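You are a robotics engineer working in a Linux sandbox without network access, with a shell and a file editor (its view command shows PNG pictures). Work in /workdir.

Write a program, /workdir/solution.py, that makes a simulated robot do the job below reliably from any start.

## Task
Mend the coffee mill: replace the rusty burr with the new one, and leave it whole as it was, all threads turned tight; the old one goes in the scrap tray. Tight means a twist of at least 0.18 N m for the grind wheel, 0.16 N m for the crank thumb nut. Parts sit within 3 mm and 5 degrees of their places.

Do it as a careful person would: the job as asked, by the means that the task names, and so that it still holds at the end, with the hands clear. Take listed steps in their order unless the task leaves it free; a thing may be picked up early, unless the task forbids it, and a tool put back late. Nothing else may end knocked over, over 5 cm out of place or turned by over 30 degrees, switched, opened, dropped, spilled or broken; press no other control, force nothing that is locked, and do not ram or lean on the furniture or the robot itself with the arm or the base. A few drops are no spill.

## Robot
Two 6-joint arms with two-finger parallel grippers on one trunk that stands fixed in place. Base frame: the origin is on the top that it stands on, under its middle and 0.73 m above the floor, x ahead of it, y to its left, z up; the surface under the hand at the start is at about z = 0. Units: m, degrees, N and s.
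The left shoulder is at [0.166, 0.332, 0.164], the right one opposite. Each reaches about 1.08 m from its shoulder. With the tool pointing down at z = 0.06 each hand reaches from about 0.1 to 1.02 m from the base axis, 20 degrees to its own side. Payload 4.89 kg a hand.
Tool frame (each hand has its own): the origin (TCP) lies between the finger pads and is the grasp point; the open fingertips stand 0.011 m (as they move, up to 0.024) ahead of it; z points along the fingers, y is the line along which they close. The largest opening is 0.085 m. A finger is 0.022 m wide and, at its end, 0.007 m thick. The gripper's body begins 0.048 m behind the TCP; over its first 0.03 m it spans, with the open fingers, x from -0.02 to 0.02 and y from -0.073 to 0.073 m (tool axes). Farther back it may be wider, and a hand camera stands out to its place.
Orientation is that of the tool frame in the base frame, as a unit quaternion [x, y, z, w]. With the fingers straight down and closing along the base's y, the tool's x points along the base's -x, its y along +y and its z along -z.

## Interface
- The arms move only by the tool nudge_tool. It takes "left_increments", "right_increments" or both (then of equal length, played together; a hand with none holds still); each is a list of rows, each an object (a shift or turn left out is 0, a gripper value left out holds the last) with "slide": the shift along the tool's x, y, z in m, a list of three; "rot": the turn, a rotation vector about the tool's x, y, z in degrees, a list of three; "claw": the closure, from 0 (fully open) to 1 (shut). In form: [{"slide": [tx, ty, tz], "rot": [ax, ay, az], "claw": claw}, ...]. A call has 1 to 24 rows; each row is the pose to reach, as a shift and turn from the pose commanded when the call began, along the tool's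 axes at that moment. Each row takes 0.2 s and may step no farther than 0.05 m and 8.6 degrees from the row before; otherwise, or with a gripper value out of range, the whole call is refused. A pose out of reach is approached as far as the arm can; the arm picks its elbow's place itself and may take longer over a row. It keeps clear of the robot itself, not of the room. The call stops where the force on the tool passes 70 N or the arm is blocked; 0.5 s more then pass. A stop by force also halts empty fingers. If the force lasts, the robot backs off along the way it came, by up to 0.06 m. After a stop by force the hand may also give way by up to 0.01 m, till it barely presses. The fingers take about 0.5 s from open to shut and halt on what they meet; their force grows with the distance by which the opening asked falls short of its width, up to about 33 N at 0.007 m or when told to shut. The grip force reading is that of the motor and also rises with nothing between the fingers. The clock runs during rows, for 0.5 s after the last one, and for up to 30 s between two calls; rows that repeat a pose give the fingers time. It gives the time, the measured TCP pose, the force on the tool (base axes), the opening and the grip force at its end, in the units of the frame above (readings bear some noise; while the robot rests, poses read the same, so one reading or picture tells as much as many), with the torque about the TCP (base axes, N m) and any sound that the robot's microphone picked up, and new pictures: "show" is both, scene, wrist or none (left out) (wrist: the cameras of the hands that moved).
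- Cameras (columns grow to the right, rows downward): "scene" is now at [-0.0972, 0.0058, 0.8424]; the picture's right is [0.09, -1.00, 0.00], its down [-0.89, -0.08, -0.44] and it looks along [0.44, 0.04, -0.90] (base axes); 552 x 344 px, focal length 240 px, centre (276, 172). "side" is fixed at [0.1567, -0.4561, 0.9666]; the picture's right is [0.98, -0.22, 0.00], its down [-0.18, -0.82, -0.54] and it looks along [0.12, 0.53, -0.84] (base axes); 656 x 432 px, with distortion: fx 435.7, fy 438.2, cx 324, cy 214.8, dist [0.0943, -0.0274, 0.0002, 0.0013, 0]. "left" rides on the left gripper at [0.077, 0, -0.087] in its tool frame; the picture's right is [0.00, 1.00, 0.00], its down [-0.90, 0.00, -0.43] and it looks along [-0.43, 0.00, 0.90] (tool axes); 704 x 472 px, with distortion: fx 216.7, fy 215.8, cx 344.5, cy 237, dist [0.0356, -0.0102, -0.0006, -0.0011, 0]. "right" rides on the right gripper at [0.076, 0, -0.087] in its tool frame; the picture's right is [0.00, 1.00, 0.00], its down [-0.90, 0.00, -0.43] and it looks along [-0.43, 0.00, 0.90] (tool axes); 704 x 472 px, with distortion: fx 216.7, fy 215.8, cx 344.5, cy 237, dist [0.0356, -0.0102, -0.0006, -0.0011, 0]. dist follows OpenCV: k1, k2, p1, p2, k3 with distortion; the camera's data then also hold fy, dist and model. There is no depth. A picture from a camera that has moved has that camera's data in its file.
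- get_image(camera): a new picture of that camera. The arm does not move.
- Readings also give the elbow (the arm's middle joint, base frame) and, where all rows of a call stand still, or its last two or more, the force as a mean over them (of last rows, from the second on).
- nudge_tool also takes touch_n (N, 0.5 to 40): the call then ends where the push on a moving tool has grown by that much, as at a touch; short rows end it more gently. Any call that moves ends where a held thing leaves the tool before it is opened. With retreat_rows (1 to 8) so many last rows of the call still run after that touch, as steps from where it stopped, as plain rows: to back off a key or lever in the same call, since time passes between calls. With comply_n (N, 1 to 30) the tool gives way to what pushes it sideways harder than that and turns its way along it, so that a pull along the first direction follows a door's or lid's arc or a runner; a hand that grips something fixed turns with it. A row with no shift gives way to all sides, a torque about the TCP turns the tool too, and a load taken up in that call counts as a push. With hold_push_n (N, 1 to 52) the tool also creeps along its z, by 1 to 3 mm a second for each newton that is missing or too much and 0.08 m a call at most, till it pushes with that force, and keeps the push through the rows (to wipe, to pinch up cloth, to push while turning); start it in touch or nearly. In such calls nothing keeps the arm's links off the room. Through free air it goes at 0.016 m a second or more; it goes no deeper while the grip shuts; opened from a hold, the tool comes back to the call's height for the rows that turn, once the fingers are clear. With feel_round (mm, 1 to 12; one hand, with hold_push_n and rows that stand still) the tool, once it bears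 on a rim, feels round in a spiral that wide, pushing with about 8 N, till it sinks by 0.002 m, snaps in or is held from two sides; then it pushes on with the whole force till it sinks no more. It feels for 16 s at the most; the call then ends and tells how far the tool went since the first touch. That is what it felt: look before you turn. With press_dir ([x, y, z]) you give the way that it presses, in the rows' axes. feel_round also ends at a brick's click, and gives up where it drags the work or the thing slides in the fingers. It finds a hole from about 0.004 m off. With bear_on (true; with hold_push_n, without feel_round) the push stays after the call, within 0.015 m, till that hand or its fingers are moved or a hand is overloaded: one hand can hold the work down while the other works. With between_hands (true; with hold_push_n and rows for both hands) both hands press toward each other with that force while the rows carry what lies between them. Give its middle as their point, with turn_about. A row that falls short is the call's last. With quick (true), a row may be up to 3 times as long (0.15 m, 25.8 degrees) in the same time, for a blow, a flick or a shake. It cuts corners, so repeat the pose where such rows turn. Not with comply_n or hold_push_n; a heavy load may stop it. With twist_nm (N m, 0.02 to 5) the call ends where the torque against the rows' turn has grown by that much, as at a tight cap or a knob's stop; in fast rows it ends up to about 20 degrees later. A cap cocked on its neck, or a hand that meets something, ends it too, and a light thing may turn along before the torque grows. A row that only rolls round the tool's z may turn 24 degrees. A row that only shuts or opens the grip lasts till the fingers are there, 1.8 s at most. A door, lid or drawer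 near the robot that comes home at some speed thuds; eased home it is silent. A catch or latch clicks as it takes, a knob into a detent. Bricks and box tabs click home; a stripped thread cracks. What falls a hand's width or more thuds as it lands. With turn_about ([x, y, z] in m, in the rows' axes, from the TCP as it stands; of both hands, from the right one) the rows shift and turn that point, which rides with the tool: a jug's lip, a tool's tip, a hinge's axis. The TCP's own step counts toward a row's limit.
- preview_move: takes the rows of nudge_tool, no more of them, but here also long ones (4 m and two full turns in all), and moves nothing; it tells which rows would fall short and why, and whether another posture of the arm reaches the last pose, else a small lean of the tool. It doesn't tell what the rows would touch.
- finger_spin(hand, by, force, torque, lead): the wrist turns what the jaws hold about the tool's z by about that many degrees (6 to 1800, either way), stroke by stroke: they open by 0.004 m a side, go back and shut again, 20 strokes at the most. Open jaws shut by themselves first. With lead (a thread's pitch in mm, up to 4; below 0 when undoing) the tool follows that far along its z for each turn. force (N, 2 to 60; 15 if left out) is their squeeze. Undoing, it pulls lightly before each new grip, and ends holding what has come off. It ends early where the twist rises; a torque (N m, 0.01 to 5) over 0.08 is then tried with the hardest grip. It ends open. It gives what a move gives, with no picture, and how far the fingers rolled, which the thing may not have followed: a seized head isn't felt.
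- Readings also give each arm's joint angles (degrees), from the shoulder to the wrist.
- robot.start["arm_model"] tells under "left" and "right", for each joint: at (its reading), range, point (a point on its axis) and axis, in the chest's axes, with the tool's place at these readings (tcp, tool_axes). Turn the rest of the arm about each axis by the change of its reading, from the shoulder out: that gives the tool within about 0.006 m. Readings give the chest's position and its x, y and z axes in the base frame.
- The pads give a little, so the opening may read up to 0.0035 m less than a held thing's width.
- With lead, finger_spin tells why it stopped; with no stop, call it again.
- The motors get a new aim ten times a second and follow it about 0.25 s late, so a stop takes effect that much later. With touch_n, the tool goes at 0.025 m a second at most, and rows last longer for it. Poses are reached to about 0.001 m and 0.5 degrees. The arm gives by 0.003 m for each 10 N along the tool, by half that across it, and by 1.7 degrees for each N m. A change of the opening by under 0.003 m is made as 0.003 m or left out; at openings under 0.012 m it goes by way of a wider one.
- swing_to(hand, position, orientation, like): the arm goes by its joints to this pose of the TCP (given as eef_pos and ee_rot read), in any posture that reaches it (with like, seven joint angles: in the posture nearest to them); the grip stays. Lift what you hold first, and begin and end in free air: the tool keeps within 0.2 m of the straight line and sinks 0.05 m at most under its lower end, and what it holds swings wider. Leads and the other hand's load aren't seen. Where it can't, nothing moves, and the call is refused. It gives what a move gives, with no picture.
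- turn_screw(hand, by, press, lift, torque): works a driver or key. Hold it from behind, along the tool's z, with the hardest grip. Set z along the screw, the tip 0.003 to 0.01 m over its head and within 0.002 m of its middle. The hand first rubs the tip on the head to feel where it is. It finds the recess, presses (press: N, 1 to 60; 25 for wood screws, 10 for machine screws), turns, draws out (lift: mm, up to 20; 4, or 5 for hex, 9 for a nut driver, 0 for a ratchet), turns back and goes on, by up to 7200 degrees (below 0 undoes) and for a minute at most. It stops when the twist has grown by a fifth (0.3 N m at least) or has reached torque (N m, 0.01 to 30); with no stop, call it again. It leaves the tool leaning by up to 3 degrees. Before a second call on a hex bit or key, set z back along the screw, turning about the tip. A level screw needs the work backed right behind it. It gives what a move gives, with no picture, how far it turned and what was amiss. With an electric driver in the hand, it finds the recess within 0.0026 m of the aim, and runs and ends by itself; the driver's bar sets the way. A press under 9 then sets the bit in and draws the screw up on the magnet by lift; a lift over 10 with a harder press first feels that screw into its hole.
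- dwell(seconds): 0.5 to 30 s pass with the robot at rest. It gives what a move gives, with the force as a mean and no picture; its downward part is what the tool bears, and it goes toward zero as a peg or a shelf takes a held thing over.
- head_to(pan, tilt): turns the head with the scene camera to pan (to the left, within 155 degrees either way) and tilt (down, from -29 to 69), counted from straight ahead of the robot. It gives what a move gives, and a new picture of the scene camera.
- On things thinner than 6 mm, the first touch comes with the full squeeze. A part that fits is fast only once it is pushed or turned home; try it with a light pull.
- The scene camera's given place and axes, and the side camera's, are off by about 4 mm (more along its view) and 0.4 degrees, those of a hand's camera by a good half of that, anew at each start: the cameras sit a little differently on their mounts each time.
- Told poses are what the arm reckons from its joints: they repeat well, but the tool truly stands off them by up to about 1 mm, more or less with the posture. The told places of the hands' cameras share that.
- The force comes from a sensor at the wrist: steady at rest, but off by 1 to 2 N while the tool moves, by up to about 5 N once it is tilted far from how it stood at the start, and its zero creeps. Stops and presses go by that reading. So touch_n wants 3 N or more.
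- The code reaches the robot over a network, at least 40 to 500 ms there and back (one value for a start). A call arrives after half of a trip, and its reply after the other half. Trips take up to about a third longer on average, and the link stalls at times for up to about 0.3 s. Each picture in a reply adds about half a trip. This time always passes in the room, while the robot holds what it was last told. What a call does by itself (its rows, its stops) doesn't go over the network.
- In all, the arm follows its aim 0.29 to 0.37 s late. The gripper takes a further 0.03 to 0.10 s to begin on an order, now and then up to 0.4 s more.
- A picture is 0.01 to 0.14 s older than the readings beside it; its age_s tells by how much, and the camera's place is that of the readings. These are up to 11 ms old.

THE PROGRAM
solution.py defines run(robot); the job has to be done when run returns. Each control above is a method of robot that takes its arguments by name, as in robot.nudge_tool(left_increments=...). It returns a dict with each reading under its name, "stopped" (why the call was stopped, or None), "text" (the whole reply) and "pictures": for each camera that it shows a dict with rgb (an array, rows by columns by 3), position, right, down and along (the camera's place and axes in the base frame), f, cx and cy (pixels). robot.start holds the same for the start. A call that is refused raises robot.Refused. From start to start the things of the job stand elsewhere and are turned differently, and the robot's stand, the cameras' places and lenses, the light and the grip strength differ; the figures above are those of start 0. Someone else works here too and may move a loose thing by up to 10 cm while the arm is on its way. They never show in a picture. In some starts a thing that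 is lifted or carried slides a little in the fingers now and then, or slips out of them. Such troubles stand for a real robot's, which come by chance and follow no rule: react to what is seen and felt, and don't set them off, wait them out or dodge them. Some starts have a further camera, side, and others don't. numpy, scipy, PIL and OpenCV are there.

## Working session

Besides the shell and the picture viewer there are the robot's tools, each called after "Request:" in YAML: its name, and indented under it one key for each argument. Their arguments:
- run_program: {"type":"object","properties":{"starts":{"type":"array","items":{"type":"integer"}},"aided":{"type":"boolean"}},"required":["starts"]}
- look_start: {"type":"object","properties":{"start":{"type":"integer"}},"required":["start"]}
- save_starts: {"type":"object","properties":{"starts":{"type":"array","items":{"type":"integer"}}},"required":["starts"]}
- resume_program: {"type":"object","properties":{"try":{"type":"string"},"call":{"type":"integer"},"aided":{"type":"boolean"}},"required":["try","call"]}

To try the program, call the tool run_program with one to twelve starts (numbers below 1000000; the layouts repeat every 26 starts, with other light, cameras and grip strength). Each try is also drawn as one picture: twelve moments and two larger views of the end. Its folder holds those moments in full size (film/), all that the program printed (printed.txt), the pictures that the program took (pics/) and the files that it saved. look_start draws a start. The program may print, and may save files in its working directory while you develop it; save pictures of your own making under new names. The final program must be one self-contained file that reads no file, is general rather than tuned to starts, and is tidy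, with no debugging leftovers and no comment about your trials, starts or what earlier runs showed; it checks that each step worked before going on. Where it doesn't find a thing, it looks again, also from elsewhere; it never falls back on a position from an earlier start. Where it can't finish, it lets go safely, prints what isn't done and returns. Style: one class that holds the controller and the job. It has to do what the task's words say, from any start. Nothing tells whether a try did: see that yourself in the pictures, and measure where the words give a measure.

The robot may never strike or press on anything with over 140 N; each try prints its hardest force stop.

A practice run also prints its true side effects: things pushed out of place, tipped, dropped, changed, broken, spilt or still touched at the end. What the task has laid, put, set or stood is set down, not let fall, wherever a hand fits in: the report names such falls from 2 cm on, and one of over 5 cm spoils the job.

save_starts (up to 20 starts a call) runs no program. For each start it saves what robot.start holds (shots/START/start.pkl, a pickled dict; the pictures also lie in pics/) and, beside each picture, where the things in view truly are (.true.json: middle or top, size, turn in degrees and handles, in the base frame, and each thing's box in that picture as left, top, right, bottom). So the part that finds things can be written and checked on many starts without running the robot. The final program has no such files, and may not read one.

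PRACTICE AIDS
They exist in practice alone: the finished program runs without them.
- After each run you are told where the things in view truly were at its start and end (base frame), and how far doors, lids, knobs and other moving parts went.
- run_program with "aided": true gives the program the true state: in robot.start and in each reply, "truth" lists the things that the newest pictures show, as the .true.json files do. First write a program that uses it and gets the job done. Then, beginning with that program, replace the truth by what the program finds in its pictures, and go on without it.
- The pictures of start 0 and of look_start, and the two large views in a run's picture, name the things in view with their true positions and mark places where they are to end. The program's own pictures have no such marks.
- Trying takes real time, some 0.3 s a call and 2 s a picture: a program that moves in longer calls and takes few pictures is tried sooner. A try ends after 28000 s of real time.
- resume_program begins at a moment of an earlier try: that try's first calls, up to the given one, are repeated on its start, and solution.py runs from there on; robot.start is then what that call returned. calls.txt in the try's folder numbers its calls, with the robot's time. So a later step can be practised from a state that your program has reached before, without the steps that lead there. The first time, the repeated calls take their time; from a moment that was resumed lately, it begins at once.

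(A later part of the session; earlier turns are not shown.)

```bash
cd /workdir; sed -n 860,1300p dev/v3/sol.py
```

```text
            view, (z, radius) = self.view_mill(hand)
            yaw = self.outward(hand, self.mill)
            poses = [self.view_pose(self.mill, 0.33, yaw), self.view_pose(self.mill, 0.26, yaw, 30)]
            poses += [pose_at(self.mill, 0.26, side)
                      for side in sorted((self.nearest_yaw(hand, self.mill, yaw + turn) for turn in (-120, 120)),
                                         key=lambda side: abs(side - yaw))]
            views = [view] + [self.look_from(hand, pose) for pose in poses]
            guess = np.r_[np.zeros(6), self.mill, radius]
            for reach in (0.005, 0.002):
                fits = [fit_circle(remounted(view, guess), guess[6:8], z, guess[8], reach, True) for view in views]
                guess = fit_mounting(views, [points for _, _, points in fits], z, guess)
            if all(distance(xy, guess[6:8]) < 0.0008 and len(points) > 30 for xy, _, points in fits):
                self.mounting[hand] = guess[:6]
                return
        raise RuntimeError(f'the {hand} camera cannot be calibrated on the mill')

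    def measure_mill(self, hand):
        """Measures where the mill stands and how it is turned, and sees which part is on top."""
        self.mill_view, rim = self.view_mill(hand)
        self.top = topmost_part(self.mill_view, self.mill, rim)
        if self.mill_yaw is None:
            self.mill_yaw = find_bar(self.mill_view, self.mill, *BARS['crank']) or 0.0
        self.mill_yaw += wrap(body_yaw(self.mill_view, self.mill) - self.mill_yaw, 90)
        self.loose.pop(self.top, None)
        self.lost.pop(self.top, None)

    def strays(self, hand, view, name):
        """Spots on the table where something of about the part's size shows that is not accounted for."""
        grid, size = square_grid(view.origin[:2], 0.36, 0.002), MESHES[name].size
        z = 0.7 * min(size, 0.03)
        odd = in_sight(view, grid, z) & (self.room_at(self.table_room, grid) > 0.012)
        odd &= ~shows(view, 'wood', grid, z) & ~shows(view, 'blue', grid, z) & ~shows(view, 'red', grid, z)
        things = self.obstacles()[1:]
        for x, y, radius, top in things:
            ends = [view.origin[:2] + ((x, y) - view.origin[:2]) * (view.origin[2] - z) / (view.origin[2] - height)
                    for height in (0, min(top, view.origin[2] - 0.05))]
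            cells = [np.rint((end - grid[0, 0]) / 0.002).astype(int)[::-1].tolist() for end in ends]
            odd = cv2.line(odd.astype(np.uint8), *cells, 0, round((radius + 0.005) / 0.001))
        cover = cv2.GaussianBlur(odd.astype(np.float32), (0, 0), 0.5 * size / 0.002)
        peaks = (cover == cv2.dilate(cover, np.ones((round(size / 0.001) + 9,) * 2))) & (cover > 0.08)
        return [(xy, floor_under(view, xy)) for xy in grid[peaks]]

    def inspect(self, hand, name, xy, floor, half, expected):
        """Looks closely at a spot from above and from both sides. Returns the part's place there, or None."""
        size = MESHES[name].size
        for _ in range(3):
            views = [self.look_down(hand, xy, floor + 0.088 + 0.5 * size)]
            if views[0] is None:
                return None
            above = self.pose(hand)
            for side in (1, -1):
                views.append(self.look_from_any(hand, [
                    shifted(above, np.r_[side * aside * along(above[3] + 90), extra])
                    for extra, aside in ((0, 0.07), (0.05, 0.08), (0, 0.04), (0.1, 0.09), (0.16, 0.1))]))
            views = [view for view in views if view is not None]
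            others = self.obstacles()
            place, share = best_place(views, name, xy, half, floor, others[others[:, 3] > floor + 0.008], expected)
            if share < 0.36 or max(colour_share(view, name, place) for view in views) < 0.25:
                return None
            if distance(centre_of(name, place), xy) < 0.018:
                return refined(views[0], name, place) if is_upright(place) else place
            xy, half = centre_of(name, place), 0.02
        return None

    def find(self, hand, name):
        """The place of a loose part, or None: looks where it was left, around there, on the mill and all over the table."""
        place = self.loose.pop(name, None)
        last = centre_of(name, place) if place else self.lost.pop(name, self.base[hand] + (0.2, 0.1 * SIDE[hand]))
        place = place and self.inspect(hand, name, last, floor_of(name, place), 0.035, place.axes[:, 2])
        around = [*(self.mill + 0.15 * along(np.arange(0, 360, 90))),
                  *(SIDE[hand] * np.array([SIDE[hand] * x, y]) for x in (0.2, 0.45) for y in (-0.45, -0.2, 0.05, 0.25))]
        tried = []
        for number, spot in enumerate([last] + sorted(around, key=lambda spot: distance(spot, last))):
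            view = None if place or len(tried) > 24 else self.look_down(hand, spot, 0.26)
            for xy, floor in sorted(self.strays(hand, view, name), key=lambda stray: distance(stray[0], last))[:4] if view else []:
                if not place and all(distance(xy, other) > 0.02 for other in tried):
                    tried.append(xy)
                    place = self.inspect(hand, name, xy, floor, 0.035, np.zeros(3))
            if not place and number == 0:
                place = self.inspect(hand, name, self.mill, BODY_TOP + 0.002, 0.08, np.zeros(3))
        if place:
            self.loose[name] = place
        else:
            self.lost[name] = last
        return place

    def find_scrap_tray(self, guess):
        """Outline of the scrap tray's rim, seen from above it."""
        places = [(guess, 0.2), (np.array([0.3, 0.35]), 0.3), (np.array([0.35, 0.15]), 0.33)]
        for _ in range(6):
            xy, z = places.pop(0)
            yaw = self.outward('left', xy)
            view = self.look_from('left', self.view_pose(xy + 0.07 * along(yaw), z, yaw, 30))
            outline = find_tray(view, 'red', xy, 0.3, TRAY_TOP)
            if outline is not None:
                if distance(middle_of(outline), xy) < 0.03:
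                    return outline
                places.insert(0, (middle_of(outline), 0.2))
            elif not places:
                break
        raise RuntimeError('the scrap tray is not found')

    # ---------------------------------------------------------------- handling

    def bottom(self, hand):
        """The measured height of the underside of an upright load."""
        return placed(self.load[hand].place.origin, self.measured(hand))[2]

    def lower(self, hand, bottom, step=0.001, touch=5):
        """Moves an upright load straight down or up to this height. Tells whether nothing was touched."""
        return self.rise(hand, bottom - self.carried(hand, self.pose(hand)).origin[2], step=step, touch_n=touch)

    def holds(self, hand):
        """Tells whether the hand still has its load."""
        load = self.load[hand]
        if load and abs(self.state[hand + '_width'] - load.width) > 0.004:
            self.lost[load.name] = centre_of(load.name, self.carried(hand, self.pose(hand)))
            self.load[hand] = None
        return self.load[hand] is not None

    def take(self, hand, name, place, grasp):
        """Comes down on the part and shuts the fingers on it. Tells whether it is held."""
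        axes = tool_axes(grasp.pose)
        near = shifted(grasp.pose, -0.022 * axes[:, 2])
        on_mill = distance(grasp.pose[:2], self.mill) < 0.03
        above = shifted(near, max(0, SHAFT_TOP + 0.036 - near[2]) * on_mill * UP)
        if not self.travel(hand, above, grasp.width + 0.015):
            return False
        goals = [near, grasp.pose] if above[2] > near[2] else [grasp.pose]
        if self.move(hand, *goals, step=0.004, touch_n=6) or distance(self.measured(hand).origin, grasp.pose[:3]) < 0.0022:
            self.jaws(hand, 0)
            if abs(self.state[hand + '_width'] - grasp.width) < 0.003:
                held = Place((place.origin - grasp.pose[:3]) @ axes, axes.T @ place.axes)
                self.load[hand] = Load(name, self.state[hand + '_width'], grasp.proper, held)
                self.loose.pop(name, None)
                return True
        self.let_go(hand, grasp.width, above[2])
        return False

    def let_go(self, hand, width, height=0.0):
        """Opens the fingers a little wider than this, draws them back, and rises to at least this height."""
        self.jaws(hand, width + 0.013)
        self.load[hand] = None
        back = shifted(self.pose(hand), -0.03 * self.aim[hand].axes[:, 2])
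        goals = [back, shifted(back, (height - back[2]) * UP)] if height > back[2] else [back]
        self.move(hand, *goals, step=0.015)
        self.settle(hand)

    def set_down(self, hand, pose):
        """Carries the load to this pose and lowers it till it rests. Tells whether it got there."""
        load = self.load[hand]
        there = self.travel(hand, pose)
        if not self.holds(hand):
            return False
        if not there:
            raise RuntimeError(f'the way is blocked for the {load.name}')
        self.rise(hand, -0.032, step=0.002, touch_n=4)
        rests = self.holds(hand)
        if rests:
            place = self.carried(hand, pose)
            floor = TRAY_FLOOR * (self.room_at(self.bare_room, centre_of(load.name, place)) == 0)
            self.loose[load.name] = resting(load.name, centre_of(load.name, place), floor, place.axes)
        self.let_go(hand, load.width)
        return rests

    def lay_aside(self, hand):
        """Puts the load on the table, upright if the grasp allows. Tells whether it got there."""
        return self.set_down(hand, self.free_spot(hand))

    def grasps(self, hand, name, place):
        """Ways to take a loose part, in order of liking."""
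        part, xy, part_yaw = PARTS[name], place.origin[:2], bearing(place.axes[:, 0])
        yaws = self.yaws_around(hand, xy) if is_upright(place) else []
        if yaws and part.period > 90:
            yaw = self.nearest_yaw(hand, xy, part_yaw, 180)
            yaws = [yaw, self.nearest_yaw(hand, xy, yaw + 180)]
        if name == 'crank':
            yaws = [yaw for yaw in yaws if abs(wrap(self.mill_yaw + yaw - part_yaw - self.heading(hand, self.mill))) < 150]
        yield [upright_grasp(name, place, yaw) for yaw in yaws]
        pinches = sorted(pinch_grasps(name, place), key=lambda pinch: pinch[0] + self.chance.uniform(0, 6))
        for _, grasp in pinches:
            grasp.pose[3] = self.nearest_yaw(hand, grasp.pose[:2] - WRIST_BEHIND * tool_axes(grasp.pose)[:2, 2], grasp.pose[3])
        for _, alike in itertools.groupby(pinches, key=lambda pinch: pinch[1].width):
            yield [grasp for _, grasp in alike]

    def pick_up(self, hand, name):
        """Takes a loose part whose place is known, as it lies. Tells whether it is in the hand."""
        place = self.loose[name]
        for grasps in self.grasps(hand, name, place):
            number = self.easiest(hand, [grasp.pose for grasp in grasps], grasps[0].width + 0.015, name) if grasps else None
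            if number is not None:
                if self.take(hand, name, place, grasps[number]):
                    self.rise(hand, 0.03, step=0.015)
                return self.holds(hand)
        raise RuntimeError(f'the hand cannot get at the {name}')

    # ---------------------------------------------------------------- work on the shaft

    def unscrew(self, hand, again):
        """Undoes the held part stroke by stroke until it lifts off its thread.

        On a second go it may have fallen back and be caught on the thread's start, so it is first turned forward."""
        load, pitch, turned = self.load[hand], PARTS[self.load[hand].name].pitch, 0
        if again:
            self.roll(hand, 90, pitch / 4, 6, twist_nm=0.12)
        while turned < 360 * (THREAD_TURNS + 3):
            stroke = WRIST_LIMIT + self.wrist(hand)
            self.roll(hand, -stroke, -pitch * stroke / 360)
            turned += stroke
            if again or turned > 360 * THREAD_TURNS + 60:
                before = self.pose(hand)
                if self.rise(hand, 0.006, step=0.002, touch_n=3):
                    return
                self.move(hand, before, step=0.002)
            self.jaws(hand, load.width + 0.012)
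            self.roll(hand, WRIST_LIMIT - self.wrist(hand))
            self.jaws(hand, 0)
        raise RuntimeError(f'the {load.name} does not come off its thread')

    def screw_on(self, hand):
        """Runs the held part down its thread and tightens it. Tells whether it is tight."""
        width, pitch = self.load[hand].width, PARTS[self.load[hand].name].pitch
        idle = self.state[hand + '_moment'][2]
        self.rise(hand, -0.001)
        turned = 0
        while turned < 360 * (THREAD_TURNS + 3) and self.holds(hand):
            start = self.wrist(hand)
            room = WRIST_LIMIT - start
            quick = min(room, max(0, 360 * THREAD_TURNS - 90 - turned))
            slow = room - quick
            free = quick < 1 or self.roll(hand, quick, pitch * quick / 360, 20, twist_nm=0.15)
            free = free and (slow < 1 or self.roll(hand, slow, pitch * slow / 360, 6, twist_nm=0.12))
            turned += self.wrist(hand) - start
            if not free and self.tighten(hand, idle):
                return turned > 360 * (THREAD_TURNS - 1)
            self.jaws(hand, width + 0.012)
            self.roll(hand, -WRIST_LIMIT - self.wrist(hand))
            idle = self.state[hand + '_moment'][2]
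            self.jaws(hand, 0)
        return False

    def tighten(self, hand, idle):
        """Turns on in small steps, bearing down so that the mill stays put. Tells whether the twist is reached."""
        self.rise(hand, -0.0015)
        for _ in range(25):
            if self.state[hand + '_moment'][2] - idle > TIGHT:
                return True
            if self.wrist(hand) > WRIST_LIMIT + 4:
                break
            self.roll(hand, 2.5)
        self.rise(hand, 0.0015)
        return False

    def wiggle(self, hand, radius, sway):
        """Bears lightly on the shaft and circles, so that the hole finds it."""
        self.rise(hand, -0.0012)
        centre = self.pose(hand)
        poses = [centre + np.r_[radius * min(1, i / 14) * along(i * 1080 / 22), -0.001 * i / 22,
                                sway * math.sin(i * math.pi / 11), 0, 0] for i in range(1, 23)]
        self.nudge(hand, self.rows(hand, poses + [shifted(centre, -0.001 * UP)] * 2))

    def slide_on(self, hand):
        """Slides the held part down the shaft to its seat, or to the top of its thread. Tells whether it is there."""
        part = PARTS[self.load[hand].name]
        goal = part.seat + part.pitch * THREAD_TURNS
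        for attempt in range(6):
            free = self.bottom(hand) < SHOULDER - 0.003 or self.lower(hand, max(SHOULDER - 0.005, goal - 0.004))
            if free and goal < SHOULDER - 0.012:
                free = self.lower(hand, goal + 0.004, step=0.0025)
            free = free and self.lower(hand, goal - 0.004)
            if not self.holds(hand) or free:
                return False
            if self.bottom(hand) < goal + 0.002:
                return True
            self.wiggle(hand, 0.0014 + 0.0003 * attempt, 4 + attempt if part.period in (90, 360) else 0)
        return False

    def lift_off(self, hand):
        """Draws the held part off the shaft. Tells whether it is still held."""
        width = self.load[hand].width
        for touch in (8, 12, 20):
            if self.lower(hand, SHAFT_TOP + 0.008, step=0.004, touch=touch) and self.holds(hand):
                return True
            if not self.holds(hand):
                break
        self.let_go(hand, width, MILL_TOP + 0.034)
        return False

    def take_off(self, hand, name, again=False):
        """Takes the topmost part off the mill. Tells whether it is in the hand."""
        part, place = PARTS[name], self.seat(name)
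        bar = find_bar(self.mill_view, self.mill, *BARS[name]) if name in BARS else None
        if bar is not None:
            place = standing(self.mill, part.seat, bar)
            if name == 'hopper' and not again:
                self.hopper_turn = bar - self.mill_yaw
        if part.pitch:
            yaw = self.heading(hand, self.mill) - SIDE[hand] * (WRIST_LIMIT - 90 * again)
        elif part.period:
            yaw = self.nearest_yaw(hand, self.mill, bearing(place.axes[:, 0]), min(part.period, 180))
        else:
            yaw = self.outward(hand, self.mill)
        if not self.take(hand, name, place, upright_grasp(name, place, yaw)):
            return False
        if part.pitch:
            self.unscrew(hand, again)
        return self.lift_off(hand)

    def fit(self, hand):
        """Puts the load on the shaft, and lets go of it. Tells whether it is seated and tight."""
        load = self.load[hand]
        part = PARTS[load.name]
        if part.pitch:
            yaw = self.heading(hand, self.mill) + SIDE[hand] * WRIST_LIMIT
        elif part.period:
            turn = bearing(self.seat(load.name).axes[:, 0]) - bearing((DOWN @ load.place.axes)[:, 0])
            yaw = self.nearest_yaw(hand, self.mill, turn, part.period)
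        else:
            yaw = self.outward(hand, self.mill)
        there = self.travel(hand, upright_grasp(load.name, standing(self.mill, SHAFT_TOP + 0.009), yaw).pose)
        if there and self.holds(hand) and self.slide_on(hand):
            done = not part.pitch or self.screw_on(hand)
            self.lost[load.name] = self.mill
            self.let_go(hand, load.width, MILL_TOP + 0.034)
            return done
        if not self.holds(hand):
            self.let_go(hand, load.width, MILL_TOP + 0.034)
        elif not there or self.lift_off(hand):
            self.lay_aside(hand)
        return False

    # ---------------------------------------------------------------- the job

    def gather(self, name):
        """Looks for a part that fell, and takes it down to the table if it lies on the mill."""
        for _ in range(4):
            place = self.find('right', name)
            if not place or floor_of(name, place) < BODY_TOP / 2:
                break
            if self.pick_up('right', name):
                self.lay_aside('right')
        self.measure_mill('right')

    def remove(self, name, again=False):
        """Moves the topmost part from the mill to the table. Whatever fell into the hopper comes out with it."""
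        for attempt in range(6):
            if self.take_off('right', name, again or attempt > 0):
                self.lay_aside('right')
            self.measure_mill('right')
            if self.top != name:
                for fallen in [fallen for fallen in self.lost if name in (fallen, 'hopper')]:
                    self.gather(fallen)
                return
        raise RuntimeError(f'the {name} does not come off')

    def install(self, name):
        """Moves a part from the table to its seat on the mill; one that does not stand well is first stood up."""
        emptied = False
        for _ in range(12):
            if not self.find('right', name):
                below = self.mounted()[1:]
                if emptied or not below:
                    raise RuntimeError(f'the {name} is not found')
                for other in reversed(below):
                    self.remove(other)
                for other in below:
                    self.install(other)
                emptied = True
            elif self.pick_up('right', name):
                if not self.load['right'].proper:
                    self.lay_aside('right')
                    continue
                done = self.fit('right')
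                self.measure_mill('right')
                if self.top == name:
                    if done:
                        return
                    self.remove(name, True)
        raise RuntimeError(f'the {name} does not go on')

    def scrap_rusty_burr(self):
        name = 'rusty burr'
        self.travel('right', self.rest_pose('right', -20, 0.45, 0.30))
        self.swing_left(60, 0)
        tray = self.find_scrap_tray(np.array([0.25, 0.35]))
        self.calibrate('left')
        self.measure_mill('left')
        for attempt in range(8):
            laid = False
            if (self.take_off if self.top == name else self.pick_up)('left', name):
                tray = self.find_scrap_tray(middle_of(tray))
                xy = middle_of(tray)
                laid = self.holds('left') and self.set_down('left', self.hovering('left', xy, 0.024, self.outward('left', xy), 30))
            if laid:
                self.top = None
            elif self.top == name:
                self.measure_mill('left')
            if self.top != name:
                place = self.find('left', name)
                if not place:
                    raise RuntimeError('the rusty burr is not found')
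                if (laid or attempt > 3) and cv2.pointPolygonTest(tray, tuple(centre_of(name, place)), True) > 0.012:
                    self.swing_left(30, 120)
                    return
        raise RuntimeError('the rusty burr does not get into the scrap tray')

    def prepare(self):
        self.swing_left(40, 120)
        self.survey()
        self.calibrate('right')
        self.measure_mill('right')

    def withdraw(self):
        """Lowers any load till it rests, opens the hands and raises them."""
        for hand in SIDE:
            if self.holds(hand):
                if distance(self.pose(hand)[:2], self.mill) > 0.02 or self.bottom(hand) > SHAFT_TOP:
                    self.rise(hand, -self.pose(hand)[2], step=0.004, touch_n=4)
                self.let_go(hand, self.load[hand].width)
            if self.pose(hand)[2] < 0.3:
                self.rise(hand, 0.32 - self.pose(hand)[2])

    def mend(self):
        steps = [('find the mill', self.prepare)]
        steps += [(f'take the {name} off', lambda name=name: self.remove(name)) for name in reversed(STACK)]
        steps += [('put the rusty burr in the scrap tray', self.scrap_rusty_burr),
                  ('measure the bare mill', lambda: self.measure_mill('right'))]
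        steps += [(f'put the {name} on', lambda name=name: self.install(name)) for name in ('new burr',) + STACK]
        try:
            while steps:
                steps[0][1]()
                steps.pop(0)
            print('The mill is mended and the rusty burr is in the scrap tray.')
        except (RuntimeError, self.robot.Refused) as trouble:
            print(f'Stopped because {trouble}. Not done: {"; ".join(text for text, _ in steps)}.')
        self.withdraw()


def run(robot):
    MillMender(robot).mend()
```

```bash
cd /workdir; cat dev/v3/aid.py dev/v3/drop.py; cat dev/t/ds.py dev/t/st.py; ls dev dev/t; ls runs/031_start135 | head -20; nproc; free -g
```

```text
import json, sys, time, traceback
TN = {'thumb nut': 'crank thumb nut', 'crank': 'mill crank', 'collar': 'lock collar', 'wheel': 'grind wheel', 'hopper': 'mill hopper',
      'rusty burr': 'rusty burr', 'new burr': 'new burr'}
SKIP = ('nudge', 'move', 'rise', 'call', 'look', 'look_from', 'look_from_any', '<listcomp>', '<lambda>', '<genexpr>', 'mend', 'run', 'wrapped', 'probe')


def callers():
    fr = sys._getframe(1); names = []; part = ''
    while fr and fr.f_code.co_name != 'run':
        if fr.f_code.co_name not in SKIP and fr.f_code.co_name not in names[-1:]: names.append(fr.f_code.co_name)
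        if not part and isinstance(fr.f_locals.get('name'), str) and fr.f_locals.get('name') in TN: part = fr.f_locals['name']
        fr = fr.f_back
    return names, part


class Spy:
    def __init__(self, robot):
        self._r = robot; self.n = 0; self.start = robot.start; self.Refused = robot.Refused; self.log = open('calls.log', 'w'); self.last = None; self.t = 0; self.cpu = time.process_time(); self.odd = 0
    def __getattr__(self, k):
        f = getattr(self._r, k)
        def call(**kw):
            cpu = time.process_time() - self.cpu
            if cpu > 2: self.log.write('# cpu %.1f %s\n' % (cpu, callers()))
            r = f(**kw); self.n += 1; self.last = r
            if k in ('nudge_tool', 'swing_to'):
                h = kw.get('hand') or ('right' if 'right_increments' in kw else 'left')
                names, part = callers(); g = lambda v: ' '.join('%g' % x for x in v); self.t = r['time']
                extra = [l for l in r['text'].split('\n') if not l.startswith(('time:', 'left_', 'right_', 'chest', 'head pan', 'stops so far', 'hardest press')) and 'joints allow' not in l]
                self.log.write('%d t%.0f %s %s %s [%s] F[%s] M[%s] w%.1f j %.0f %.0f %.0f %s\n' % (self.n, r['time'], part, '<'.join(names[:3]), h[0], g(r[h + '_eef_pos']), g(r[h + '_force']), g(r[h + '_moment']), r[h + '_width'] * 1000, *[r[h + '_joint angles'][i] for i in (0, 1, 6)], ' | '.join(extra)[:200]))
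                self.log.flush()
                odd = [l for l in extra if 'by as much as was asked' not in l and 'torque grew' not in l]
                if odd and self.odd < 12:
                    self.odd += 1
                    print('!', self.n, part, '<'.join(names[:3]), ' | '.join(odd).replace('approached as far as the arm can', '')[:130])
            if k == 'preview_move' and 'fall short' in r['text']:
                self.log.write('%d preview %s %s\n' % (self.n, callers()[0][2:4], ' | '.join(l for l in r['text'].split('\n') if not l.startswith(('time:', 'left_', 'right_', 'chest', 'head pan', 'stops so far', 'hardest press')))[:400]))
            self.cpu = time.process_time()
            return r
        return call


def tilt_of(place):
    return math.degrees(math.acos(np.clip(place.axes[2, 2], -1, 1)))


class Watched(MillMender):
    PROBE = True
    def __init__(self, robot):
        super().__init__(robot); self.T = {}; self.out = open('views.jsonl', 'w'); self.held = set(); self.ref = None; self.fresh = set()
    def note(self, s, show=False):
        self.robot.log.write('# %s\n' % s); self.robot.log.flush()
        if show: print(self.robot.n, s)
    def hub(self, name):
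        t = self.T[TN[name]]
        return np.array(t['centre'][:2]) - (0.05 * along(t['yaw']) if name == 'crank' else 0)
    def look(self, hand, tag=None):
        view = super().look(hand); truth = self.robot.last.get('truth', []); names, part = callers()
        loads = [TN[n.name] for n in self.load.values() if n]
        self.held |= set(loads)
        for t in truth:
            c = t.get('centre', t.get('top')); o = self.T.get(t['name'])
            if o and t['name'] not in self.held and distance(c[:2], o.get('centre', o.get('top'))[:2]) > 0.008 and 'drawer' not in t['name']:
                self.note('MOVED %s %s %s -> %s %s tilt %s' % (t['name'], o.get('centre', o.get('top')), o.get('yaw'), c, t.get('yaw'), t.get('tilt')), True)
            self.T[t['name']] = t
            if t['name'] not in loads: self.held.discard(t['name'])
        self.out.write(json.dumps({'n': self.robot.n, 'hand': hand, 'tag': tag or [n for n in names if n not in ('look_down', 'view_mill')][0], 'part': part, 'load': self.load[hand] and self.load[hand].name, 'pos': list(self.state[hand + '_eef_pos']), 'rot': list(self.state[hand + '_ee_rot']),
                                   'width': self.state[hand + '_width'], 'mount': self.mounting[hand].tolist(), 'wood': self.wood[hand].tolist(), 'truth': truth}) + '\n'); self.out.flush()
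        return view
    def probe(self, hand, tag):
        if not self.PROBE or not self.load[hand] or not self.T or not self.load[hand].proper: return
        name = self.load[hand].name
        self.look(hand, tag); t = self.T[TN[name]]; p, R = self.measured(hand)
        local = R.T @ (np.r_[self.hub(name), t['centre'][2]] - p) * 1000; yaw = wrap(t['yaw'] - self.pose(hand)[3])
        if tag == 'gripped': self.ref = local, t['tilt'], yaw
        slid = abs(local - self.ref[0]).max() > 1.8 or abs(t['tilt'] - self.ref[1]) > 2.5 or abs(wrap(yaw - self.ref[2])) > 3
        self.note('%s %s %s inhand %s (was %s) tilt %s dyaw %.0f' % ('SLID' if slid else '', name, tag, local.round(1), self.ref[0].round(1), t['tilt'], wrap(yaw - self.ref[2])), slid)
        if slid: self.ref = local, t['tilt'], yaw
    def take(self, hand, name, place, grasp):
        ok = super().take(hand, name, place, grasp)
        if not grasp.proper: self.note('pinch %s %s w%.0f -> %s' % (name, (grasp.pose * [1000, 1000, 1000, 1, 1, 1]).round().astype(int), grasp.width * 1000, ok), True)
        if ok: self.probe(hand, 'gripped')
        elif grasp.proper: self.note('no grip on %s' % name, True)
        return ok
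    def holds(self, hand):
        load = self.load[hand]; ok = super().holds(hand)
        if load and not ok: self.note('LOST %s at %s in %s' % (load.name, self.pose(hand)[:3].round(3), callers()[0][1:3]), True)
        return ok
    def lift_off(self, hand):
        self.probe(hand, 'gripped'); return super().lift_off(hand)
    def slide_on(self, hand):
        self.probe(hand, 'hover'); n = self.robot.n; part = PARTS[self.load[hand].name]; ok = super().slide_on(hand)
        self.note('slide_on %s calls %d bottom %.4f' % (ok, self.robot.n - n, self.bottom(hand) - part.seat - 6 * part.pitch if self.load[hand] else 0), not ok); return ok
    def screw_on(self, hand):
        part = PARTS[self.load[hand].name]; ok = super().screw_on(hand)
        self.note('screw_on %s Mz %.2f bottom %.4f' % (ok, self.state[hand + '_moment'][2], self.bottom(hand) - part.seat if self.load[hand] else 0), not ok); return ok
    def set_down(self, hand, pose):
        load = self.load[hand]
        self.note('set_down %s %s tilt %.0f' % (load.name, (pose * [1000, 1000, 1000, 1, 1, 1]).round().astype(int), tilt_of(self.carried(hand, pose))), not load.proper)
        return super().set_down(hand, pose)
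    def travel(self, hand, goal, opening=None):
        width = max(opening or 0, self.state[hand + '_width']); poses = self.route(hand, goal, width); things = self.obstacles()
        g = [self.clearance(hand, p, things, width) for p in poses]
        if min(g) < 0.005: self.note('route z %.3f %.3f gaps %s' % (poses[0][2], poses[-1][2], (np.array(g) * 1000).round().astype(int)))
        return super().travel(hand, goal, opening)
    def calibrate(self, hand):
        super().calibrate(hand); self.note('mount %s' % (self.mounting[hand] * 1000).round(1))
    def survey(self):
        super().survey()
        cv2.imwrite('room.png', np.clip(np.hstack([self.bare_room[::-1, ::-1], self.table_room[::-1, ::-1]]) * 1500, 0, 255).astype(np.uint8))
    def measure_mill(self, hand):
        super().measure_mill(hand); b = self.T.get('coffee mill body')
        if not b: return
        top = None
        for n in ('rusty burr', 'new burr') + STACK:
            if TN[n] in self.T and 0.1 < self.T[TN[n]]['foot_top_z'][0] < 0.205 and distance(self.hub(n), b['centre'][:2]) < 0.006: top = n
        e = (self.mill - b['centre'][:2]) * 1000; d = wrap(self.mill_yaw - b['yaw'])
        self.note('mill err %s yaw %.1f top %s / %s' % (e.round(1), d, self.top, top), abs(e).max() > 2 or abs(d) > 4 or top != self.top)
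    def inspect(self, hand, name, xy, floor, half, expected):
        place = super().inspect(hand, name, xy, floor, half, expected)
        self.note('inspect %s %s %.3f share %s -> %s' % (name, xy.round(3), floor, ' '.join(SHARES), place and centre_of(name, place).round(3))); SHARES.clear()
        return place
    def find(self, hand, name):
        n = self.robot.n; place = super().find(hand, name)
        if self.T:
            t = self.T.get(TN[name])
            if not place:
                self.note('NOT FOUND %s (true %s) calls %d' % (name, t and (t['centre'], t['tilt']), self.robot.n - n), True); return place
            up = is_upright(place)
            e = (place.origin[:2] - self.hub(name) if up else centre_of(name, place) - t['centre'][:2]) * 1000
            d = wrap(bearing(place.axes[:, 0]) - t['yaw'], PARTS[name].period) if PARTS[name].period and up else 0
            self.note('found %s at %s err %s yaw %.1f floor %.3f/%.3f tilt %.0f/%s calls %d' % (name, centre_of(name, place).round(3), e.round(1), d, floor_of(name, place), t['foot_top_z'][0], tilt_of(place), t['tilt'], self.robot.n - n),
                      abs(e).max() > 2 or abs(d) > 3 or t['tilt'] > 5 or not up or abs(floor_of(name, place) - t['foot_top_z'][0]) > 0.002 or self.robot.n - n > 25)
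        return place


SHARES = []
_best_place, _colour_share = best_place, colour_share
def best_place(*a):
    place, share = _best_place(*a); SHARES.append('%.2f/%.0f' % (share, tilt_of(place))); return place, share
def colour_share(*a):
    share = _colour_share(*a); SHARES.append('c%.2f' % share); return share


def run(robot):
    try:
        Watched(Spy(robot)).mend()
    except Exception:
        print(traceback.format_exc()[-700:])


class Dropper(Watched):
    PROBE = False
    CHANCE = {'thumb nut': 0.3, 'crank': 0.3, 'collar': 0.3, 'wheel': 0.3, 'hopper': 0.3, 'rusty burr': 0.3, 'new burr': 0.5}
    def __init__(self, robot):
        super().__init__(robot); self.rng = np.random.default_rng(int(abs(self.state['right_eef_pos'][0]) * 1e5 + self.state['left_eef_pos'][1] * 1e4 + SEED) % 9973); self.dropped = {}
    def travel(self, hand, goal, opening=None):
        load = self.load[hand]
        if load and self.holds(hand) and self.dropped.get(load.name, 0) < 1 and self.rng.random() < self.CHANCE[load.name]:
            self.dropped[load.name] = self.dropped.get(load.name, 0) + 1
            poses = self.route(hand, goal, self.state[hand + '_width']); k = self.rng.integers(1, max(2, len(poses) - 1))
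            self.move(hand, poses[0])
            if k > 6: self.move(hand, *poses[1:k - 3], step=0.046)
            rows = self.rows(hand, poses[k - 3 if k > 6 else 1:k + 2]); rows[-min(2, len(rows))]['claw'] = 1 - (load.width + 0.025) / FULL_OPENING
            self.nudge(hand, rows); self.jaws(hand, 0)
            return False
        return super().travel(hand, goal, opening)

SEED = 0
def run(robot):
    try:
        Dropper(Spy(robot)).mend()
    except Exception:
        print(traceback.format_exc()[-700:])
import sys; sys.path.insert(0,'/workdir/dev'); sys.path.insert(0,'/workdir/dev/v3')
import glob, pickle, json, os
import geo, vis
from geo import views, sheet, TN, load
from vis import hub
from collections import defaultdict
from col import tones
from sol import *
np.set_printoptions(suppress=True,precision=2,linewidth=170)
_R={}
def mkview(v):
    if 'mount' in v:
        w=vis.mk(v,np.array(v['mount'])); return View(w['img'],tones(w['rgb'])-np.float32(v['wood']),w['position'],w['axes'],(w['f'],w['fy'],w['cx'],w['cy'],*w['dist']))
    w=vis.mkc(v); t=tones(w['rgb']); k=(v['run'],v['hand'])
    if k not in _R:
        q=tones(load(next(views(v['run'],hand=v['hand']))['file'])['rgb'])[:260]; _R[k]=np.median(q[(q[...,2]>0.15)&(q[...,0]>3.5)],0)
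    return View(w['img'],t-_R[k],w['position'],w['axes'],(w['f'],w['fy'],w['cx'],w['cy'],*w['dist']))
def true_top(T):
    c=np.array(T['coffee mill body']['centre'][:2]); top=None
    for n in ('rusty burr','new burr')+STACK:
        t=T.get(TN[n])
        if t and t['foot_top_z'][0]>0.1 and t['foot_top_z'][0]<0.205 and distance(hub({'T':T},n),c)<0.006: top=n
    return top
import sys; sys.path.insert(0,'/workdir/dev/t')
from ds import *
run=sys.argv[1]
vs=[v for v in views(run) if v['tag']=='find']
print([(v['n'],v['part']) for v in vs])
ims=[]
for v in vs[:int(sys.argv[2])]:
    w=mkview(v); im=np.clip(w.rgb,0,255).astype(np.uint8).copy()
    for xy in eval(sys.argv[3]):
        c,r=pixels(w,np.array([xy],float),0.008); cv2.circle(im,(int(c[0]),int(r[0])),9,(255,0,255),1)
    ims.append(im[:300])
cv2.imwrite('/tmp/st.png',np.vstack([np.hstack(ims[i:i+2]) for i in range(0,len(ims),2)])[...,::-1])
dev:
base.py
col.py
e1.py
e10.py
e2.py
e3.py
e4.py
e5.py
e6.py
e7.py
e8.py
e9.py
geo.py
mock.py
mont.py
slides.py
t
v1
v2
v3
vis.py

dev/t:
cs.py
d116.py
d122.py
ds.py
dv.py
dv2.py
ev3.py
fit.py
fit2.py
prev.py
prof.py
r1.py
r2.py
r3.py
reach.py
st.py
zoom.py
calls.log
calls.txt
film
film.png
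pics
printed.txt
room.png
solution.py
views.jsonl
2
               total        used        free      shared  buff/cache   available
Mem:               3           0           3           0           0           3
Swap:              0           0           0
```

```bash
cd /workdir; for d in runs/02[0-9]_* ; do [ -f $d/calls.log ] && { n=$(grep -c -E "LOST|SLID" $d/calls.log); [ $n -gt 0 ] && { echo "== $d"; grep -E "^# (LOST|SLID|found .*tilt [1-9]|NOT FOUND)" $d/calls.log | cut -c1-150; }; }; done | tail -80; cat runs/028_start133/printed.txt | tail -12
```

```text
== runs/021_start104
# SLID hopper setdown inhand [ 0.2  0.2 44.5] (was [ 0.2  0.7 41.4]) tilt 0 dyaw 4
# SLID thumb nut hover inhand [-0.3 -0.3 18.1] (was [ 1.   0.3 17.1]) tilt 0 dyaw -6
== runs/021_start116
# SLID wheel setdown inhand [-0.9  1.1 21.1] (was [-0.5 -0.9 21.5]) tilt 0 dyaw 0
== runs/021_start117
# SLID crank hover inhand [ 3.   0.7 11.7] (was [1.2 0.5 3.2]) tilt 9 dyaw 0
== runs/028_start133
# LOST hopper at [ 0.441 -0.371  0.3  ] in ['set_down', 'lay_aside']
# SLID collar hover inhand [ 0.7 -0.4 24.3] (was [ 0.3 -0.1 21.5]) tilt 0 dyaw -3
# SLID thumb nut hover inhand [ 0.2  0.2 21. ] (was [ 0.9 -0.  16.9]) tilt 0 dyaw 1
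== runs/028_start134
# LOST crank at [ 0.486 -0.426  0.165] in ['fit', 'install']
# found crank at [ 0.458 -0.404] err [ 0.6 -0.4] yaw 0.0 floor 0.000/-0.008 tilt 75/75 calls 21
# LOST crank at [ 0.414 -0.502  0.086] in ['set_down', 'lay_aside']
# found crank at [ 0.39  -0.437] err [-0.4  0.4] yaw 0.0 floor 0.000/-0.008 tilt 75/75 calls 21
== runs/028_start136
# SLID hopper hover inhand [ 3.6 -0.1 42.4] (was [ 2.7  0.1 40.8]) tilt 0 dyaw 3
== runs/028_start139
# LOST thumb nut at [ 0.331 -0.158  0.26 ] in ['set_down', 'lay_aside']
== runs/028_start140
# LOST wheel at [ 0.278 -0.17   0.238] in ['lift_off', 'take_off']
# SLID new burr hover inhand [-7.3  0.2 32.8] (was [-4.2 -0.1 27.8]) tilt 0 dyaw -3
# LOST new burr at [0.248 0.03  0.28 ] in ['set_down', 'lay_aside']
! 160 hopper travel<set_down<lay_aside heard: thud | stopped in row 16 (right hand): the held thing left the tool; the commanded pose is now the measured one
160 LOST hopper at [ 0.441 -0.371  0.3  ] in ['set_down', 'lay_aside']
384 SLID collar hover inhand [ 0.7 -0.4 24.3] (was [ 0.3 -0.1 21.5]) tilt 0 dyaw -3
463 SLID thumb nut hover inhand [ 0.2  0.2 21. ] (was [ 0.9 -0.  16.9]) tilt 0 dyaw 1
481 slide_on False calls 18 bottom 0.0028
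The mill is mended and the rusty burr is in the scrap tray.
```

```bash
cd /workdir; for d in runs/031_*; do echo == $d; grep -E "^# (inspect|LOST|found|NOT)" $d/calls.log | awk 'length($0)>0' | cut -c3-140 | grep -v "0.035 share" | head -60 | tail -42; done | head -120
```

```text
== runs/031_start132
inspect wheel [0.32 0.1 ] 0.000 share 0.87/0 c1.00 c1.00 c1.00 -> [0.32 0.1 ]
found wheel at [0.32 0.1 ] err [-0.1 -0.3] yaw 0.0 floor 0.000/0.000 tilt 0/0 calls 9
inspect collar [ 0.37 -0.07] 0.000 share 0.80/0 c1.00 c0.85 c1.00 -> [ 0.37  -0.069]
found collar at [ 0.37  -0.069] err [-0.7  0.7] yaw 0.3 floor 0.000/0.000 tilt 0/0 calls 9
inspect crank [ 0.38 -0.2 ] 0.000 share 0.60/0 c0.51 c0.52 c0.57 -> [ 0.378 -0.201]
found crank at [ 0.378 -0.201] err [-1.3 -0.4] yaw -0.1 floor 0.000/0.000 tilt 0/0 calls 9
LOST crank at [ 0.288 -0.082  0.26 ] in ['fit', 'install']
inspect crank [ 0.315 -0.05 ] 0.000 share 0.72/75 c0.37 c0.22 c0.34 0.74/75 c0.34 c0.34 c0.31 -> [ 0.346 -0.036]
found crank at [ 0.346 -0.036] err [-0.1 -0.4] yaw 0.0 floor 0.000/-0.008 tilt 75/75 calls 21
inspect crank [ 0.36 -0.24] 0.000 share 0.61/0 c0.52 c0.51 c0.58 -> [ 0.358 -0.239]
found crank at [ 0.358 -0.239] err [0.  0.4] yaw 0.1 floor 0.000/0.000 tilt 0/0 calls 10
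inspect thumb nut [0.35 0.01] 0.000 share 0.93/0 c0.68 c0.66 c0.96 -> [0.349 0.01 ]
found thumb nut at [0.349 0.01 ] err [0.1 0. ] yaw 0.0 floor 0.000/0.000 tilt 0/0 calls 9
LOST thumb nut at [ 0.191 -0.036  0.26 ] in ['fit', 'install']
inspect thumb nut [ 0.175 -0.045] 0.102 share 0.37/90 c0.00 c0.00 c0.00 -> None
inspect thumb nut [ 0.073 -0.147] 0.000 share 0.02/90 -> None
inspect thumb nut [ 0.115 -0.193] 0.000 share 0.02/90 -> None
inspect thumb nut [0.239 0.181] 0.000 share 0.32/90 -> None
inspect thumb nut [0.301 0.187] 0.000 share 0.36/90 -> None
inspect thumb nut [0.21  0.264] 0.004 share 0.28/90 -> None
inspect thumb nut [ 0.686 -0.216] 0.000 share 0.35/90 -> None
inspect thumb nut [0.281 0.183] 0.004 share 0.29/90 -> None
inspect thumb nut [0.323 0.263] 0.000 share 0.31/90 -> None
inspect thumb nut [0.078 0.026] 0.000 share 0.21/90 -> None
inspect thumb nut [ 0.362 -0.002] 0.000 share 0.01/90 -> None
inspect thumb nut [ 0.372 -0.134] 0.000 share 0.01/90 -> None
inspect thumb nut [0.325 0.19 ] 0.000 share 0.35/90 -> None
inspect thumb nut [0.323 0.242] 0.004 share 0.29/90 -> None
inspect thumb nut [0.319 0.286] 0.004 share 0.31/90 -> None
inspect thumb nut [0.322 0.217] 0.000 share 0.35/90 -> None
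inspect thumb nut [0.594 0.457] 0.000 share  -> None
inspect thumb nut [0.664 0.455] 0.000 share  -> None
inspect thumb nut [ 0.143 -0.159] 0.000 share 0.19/90 -> None
inspect thumb nut [ 0.325 -0.687] 0.000 share 0.23/90 -> None
NOT FOUND thumb nut (true ([0.195, -0.032, 0.131], 158)) calls 234
LOST collar at [ 0.326 -0.01   0.26 ] in ['set_down', 'lay_aside']
inspect collar [ 0.291 -0.017] 0.000 share 0.79/0 c0.97 c0.89 c1.00 -> [ 0.291 -0.016]
found collar at [ 0.291 -0.016] err [-0.8  0.5] yaw 0.2 floor 0.000/0.000 tilt 0/0 calls 12
LOST wheel at [0.317 0.031 0.26 ] in ['set_down', 'lay_aside']
inspect wheel [0.3   0.028] 0.000 share 0.81/0 c1.00 c1.00 c1.00 -> [0.304 0.027]
found wheel at [0.304 0.027] err [-1.1 -0.4] yaw 0.0 floor 0.000/0.000 tilt 0/0 calls 12
LOST hopper at [ 0.237 -0.033  0.3  ] in ['set_down', 'lay_aside']
== runs/031_start135
inspect collar [0.324 0.106] 0.000 share 0.01/90 -> None
inspect collar [0.316 0.152] 0.000 share 0.01/90 -> None
inspect collar [0.417 0.015] 0.000 share 0.01/90 -> None
inspect collar [ 0.267 -0.233] 0.000 share 0.35/90 -> None
inspect collar [ 0.301 -0.159] 0.000 share 0.21/90 -> None
inspect collar [ 0.221 -0.237] 0.004 share 0.27/90 -> None
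inspect collar [ 0.187 -0.253] 0.000 share 0.34/90 -> None
inspect collar [ 0.284 -0.268] 0.004 share 0.35/90 -> None
inspect collar [0.256 0.345] 0.000 share 0.61/90 c0.00 c0.00 c0.00 -> None
inspect collar [0.23  0.351] 0.004 share 0.39/90 c0.00 c0.00 c0.00 -> None
inspect collar [0.186 0.361] 0.000 share 0.49/90 c0.00 c0.00 -> None
inspect collar [0.148 0.113] 0.000 share 0.03/90 -> None
inspect collar [ 0.644 -0.181] 0.000 share 0.22/90 -> None
NOT FOUND collar (true ([0.285, -0.032, 0.158], 0)) calls 300
LOST hopper at [ 0.402 -0.146  0.3  ] in ['set_down', 'lay_aside']
inspect collar [ 0.239 -0.226] 0.000 share 0.40/90 c0.00 c0.00 c0.00 -> None
inspect collar [ 0.201 -0.242] 0.000 share 0.37/90 c0.25 c0.23 c0.23 -> None
inspect collar [ 0.185 -0.268] 0.000 share 0.40/90 c0.32 c0.23 c0.32 0.46/90 c0.38 c0.38 c0.34 -> [ 0.196 -0.304]
found collar at [ 0.196 -0.304] err [-518.   -90.3] yaw 0.0 floor 0.000/0.000 tilt 90/180 calls 47
inspect hopper [ 0.488 -0.191] 0.000 share 0.54/177 c0.55 c0.55 -> [ 0.495 -0.193]
found hopper at [ 0.495 -0.193] err [-1.8 -0.1] yaw 0.0 floor 0.000/0.000 tilt 177/180 calls 11
LOST rusty burr at [0.32  0.427 0.152] in ['set_down', 'scrap_rusty_burr']
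inspect rusty burr [0.345 0.438] 0.000 share 0.77/0 c0.85 c0.98 c1.00 -> [0.347 0.437]
found rusty burr at [0.347 0.437] err [0.3 0.3] yaw 0.0 floor 0.000/0.000 tilt 0/0 calls 12
inspect rusty burr [0.248 0.424] 0.004 share 0.74/0 c0.80 c1.00 c0.98 -> [0.248 0.425]
found rusty burr at [0.248 0.425] err [0.1 0.9] yaw 0.0 floor 0.004/0.004 tilt 0/0 calls 10
inspect new burr [ 0.244 -0.289] 0.004 share 0.80/0 c0.60 c0.86 c0.90 -> [ 0.243 -0.287]
found new burr at [ 0.243 -0.287] err [0.1 0.5] yaw 0.0 floor 0.004/0.004 tilt 0/0 calls 10
inspect hopper [ 0.495 -0.193] 0.000 share 0.75/177 c0.59 c0.62 -> [ 0.499 -0.194]
found hopper at [ 0.499 -0.194] err [ 2.2 -0.6] yaw 0.0 floor 0.000/0.000 tilt 177/180 calls 8
inspect hopper [ 0.41 -0.42] 0.000 share 0.62/62 c0.71 c0.58 c0.76 -> [ 0.417 -0.434]
found hopper at [ 0.417 -0.434] err [ 1. -3.] yaw 0.0 floor 0.000/-0.029 tilt 62/62 calls 12
inspect hopper [ 0.43 -0.42] 0.000 share 0.71/62 c0.74 c0.72 c0.72 -> [ 0.425 -0.419]
found hopper at [ 0.425 -0.419] err [1. 2.] yaw 0.0 floor 0.000/-0.028 tilt 62/62 calls 11
inspect hopper [ 0.43 -0.42] 0.000 share 0.64/62 c0.76 c0.74 c0.72 -> [ 0.427 -0.425]
found hopper at [ 0.427 -0.425] err [1.5 0. ] yaw 0.0 floor 0.000/-0.030 tilt 62/62 calls 11
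inspect hopper [ 0.43 -0.42] 0.000 share 0.61/62 c0.76 c0.72 c0.74 -> [ 0.421 -0.426]
found hopper at [ 0.421 -0.426] err [-0.5 -1.5] yaw 0.0 floor 0.000/-0.030 tilt 62/62 calls 11
inspect hopper [ 0.43 -0.42] 0.000 share 0.29/62 -> None
inspect hopper [ 0.418 -0.378] 0.000 share 0.69/62 c0.69 c0.66 c0.65 -> [ 0.42  -0.379]
found hopper at [ 0.42  -0.379] err [2.1 0.4] yaw 0.0 floor 0.000/-0.035 tilt 62/62 calls 23
inspect hopper [ 0.43 -0.42] 0.000 share 0.56/62 c0.67 c0.72 c0.66 -> [ 0.415 -0.426]
== runs/031_start137
LOST collar at [0.267 0.022 0.26 ] in ['set_down', 'lay_aside']
inspect collar [ 0.271 -0.004] 0.000 share 0.50/0 c1.00 c0.80 c0.88 -> [ 0.27  -0.005]
found collar at [ 0.27  -0.005] err [1.7 1.3] yaw 1.2 floor 0.000/0.000 tilt 0/152 calls 15
LOST rusty burr at [0.323 0.1   0.28 ] in ['travel', 'find_scrap_tray']
inspect rusty burr [0.294 0.061] 0.000 share 0.70/111 c1.00 c1.00 c1.00 -> [0.292 0.064]
found rusty burr at [0.292 0.064] err [-1.1  0.7] yaw 0.0 floor 0.000/-0.017 tilt 111/111 calls 12
inspect rusty burr [0.293 0.348] 0.004 share 0.65/111 c1.00 c1.00 c1.00 -> [0.28  0.352]
found rusty burr at [0.28  0.352] err [-2.   0.8] yaw 0.0 floor 0.004/-0.013 tilt 111/111 calls 9
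inspect new burr [ 0.236 -0.301] 0.004 share 0.77/0 c0.67 c0.85 c0.90 -> [ 0.241 -0.301]
found new burr at [ 0.241 -0.301] err [1.5 0.7] yaw 0.0 floor 0.004/0.004 tilt 0/0 calls 9
inspect hopper [ 0.44 -0.37] 0.000 share 0.85/0 c0.50 c0.46 c0.56 -> [ 0.441 -0.371]
found hopper at [ 0.441 -0.371] err [ 1.6 -1. ] yaw -0.4 floor 0.000/0.000 tilt 0/0 calls 9
LOST hopper at [ 0.426 -0.311  0.3  ] in ['fit', 'install']
inspect hopper [ 0.306 -0.282] 0.000 share 0.62/177 c0.58 c0.54 c0.62 0.67/177 c0.56 c0.65 c0.55 -> [ 0.28  -0.287]
found hopper at [ 0.28  -0.287] err [ 3.9 -0.4] yaw 0.0 floor 0.000/-0.003 tilt 177/177 calls 21
inspect hopper [ 0.42 -0.4 ] 0.000 share 0.58/62 c0.68 c0.78 c0.61 -> [ 0.432 -0.394]
found hopper at [ 0.432 -0.394] err [3.5 0.5] yaw 0.0 floor 0.000/-0.038 tilt 62/63 calls 11
inspect hopper [ 0.45 -0.38] 0.000 share 0.62/62 c0.70 c0.78 c0.61 -> [ 0.456 -0.377]
found hopper at [ 0.456 -0.377] err [3.5 1.5] yaw 0.0 floor 0.000/-0.037 tilt 62/62 calls 11
inspect hopper [ 0.45 -0.38] 0.000 share 0.57/62 c0.68 c0.76 c0.65 -> [ 0.436 -0.382]
found hopper at [ 0.436 -0.382] err [ 0. -1.] yaw 0.0 floor 0.000/-0.037 tilt 62/62 calls 11
inspect hopper [ 0.45 -0.38] 0.000 share 0.67/62 c0.69 c0.78 c0.68 -> [ 0.447 -0.383]
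found hopper at [ 0.447 -0.383] err [ 2.5 -0.5] yaw 0.0 floor 0.000/-0.037 tilt 62/62 calls 11
inspect hopper [ 0.45 -0.38] 0.000 share 0.60/62 c0.70 c0.78 c0.61 -> [ 0.456 -0.38 ]
found hopper at [ 0.456 -0.38 ] err [ 3.5 -1.5] yaw 0.0 floor 0.000/-0.037 tilt 62/62 calls 11
inspect hopper [ 0.45 -0.38] 0.000 share 0.70/62 c0.69 c0.75 c0.66 -> [ 0.441 -0.376]
found hopper at [ 0.441 -0.376] err [1.5 1. ] yaw 0.0 floor 0.000/-0.036 tilt 62/62 calls 11
inspect hopper [ 0.45 -0.38] 0.000 share 0.66/62 c0.70 c0.72 c0.65 -> [ 0.445 -0.388]
found hopper at [ 0.445 -0.388] err [ 2. -1.] yaw 0.0 floor 0.000/-0.037 tilt 62/62 calls 11
inspect hopper [ 0.45 -0.38] 0.000 share 0.34/62 -> None
inspect hopper [ 0.44  -0.341] 0.000 share 0.65/62 c0.68 c0.68 c0.68 -> [ 0.442 -0.34 ]
found hopper at [ 0.442 -0.34 ] err [ 3.4 -0.3] yaw 0.0 floor 0.000/-0.032 tilt 62/62 calls 23
inspect hopper [ 0.45 -0.38] 0.000 share 0.15/130 -> None
```

```bash
cd /workdir; grep -n -E "^# (inspect collar|LOST)" runs/031_start135/calls.log | head -24 | cut -c1-110; python dev/t/st.py 031_start135 6 "[(0.324,0.106),(0.316,0.152),(0.417,0.015),(0.148,0.113),(0.267,-0.233),(0.301,-0.159),(0.644,-0.181)]"
```

```text
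60:# LOST thumb nut at [ 0.366 -0.177  0.26 ] in ['set_down', 'lay_aside']
99:# LOST collar at [0.29  0.008 0.26 ] in ['set_down', 'lay_aside']
110:# inspect collar [0.242 0.064] 0.000 share 0.00/90 -> None
117:# inspect collar [0.208 0.066] 0.000 share 0.01/90 -> None
122:# inspect collar [ 0.16  -0.012] 0.000 share 0.06/90 -> None
126:# inspect collar [0.244 0.132] 0.000 share 0.02/90 -> None
136:# inspect collar [ 0.277 -0.078] 0.102 share 0.39/90 c0.00 c0.94 c0.00 0.35/90 -> None
138:# inspect collar [0.638 0.097] 0.000 share  -> None
139:# inspect collar [0.626 0.225] 0.000 share  -> None
140:# inspect collar [0.638 0.313] 0.000 share  -> None
145:# inspect collar [0.143 0.072] 0.000 share 0.02/90 -> None
149:# inspect collar [0.155 0.138] 0.000 share 0.02/90 -> None
157:# inspect collar [0.336 0.051] 0.000 share 0.02/90 -> None
164:# inspect collar [0.17  0.017] 0.000 share 0.01/90 -> None
176:# inspect collar [ 0.686 -0.183] 0.000 share 0.39/90 c0.95 0.08/90 -> None
183:# inspect collar [0.282 0.078] 0.000 share 0.01/90 -> None
189:# inspect collar [0.324 0.106] 0.000 share 0.01/90 -> None
196:# inspect collar [0.316 0.152] 0.000 share 0.01/90 -> None
204:# inspect collar [0.417 0.015] 0.000 share 0.01/90 -> None
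211:# inspect collar [ 0.267 -0.233] 0.000 share 0.35/90 -> None
221:# inspect collar [ 0.301 -0.159] 0.000 share 0.21/90 -> None
226:# inspect collar [ 0.221 -0.237] 0.004 share 0.27/90 -> None
234:# inspect collar [ 0.187 -0.253] 0.000 share 0.34/90 -> None
240:# inspect collar [ 0.284 -0.268] 0.004 share 0.35/90 -> None
[(71, 'thumb nut'), (113, 'collar'), (177, 'collar'), (180, 'collar'), (201, 'collar'), (247, 'collar'), (283, 'collar'), (307, 'collar'), (347, 'collar'), (360, 'collar'), (390, 'collar'), (470, 'collar'), (520, 'hopper'), (568, 'rusty burr'), (769, 'hopper'), (934, 'hopper')]
```

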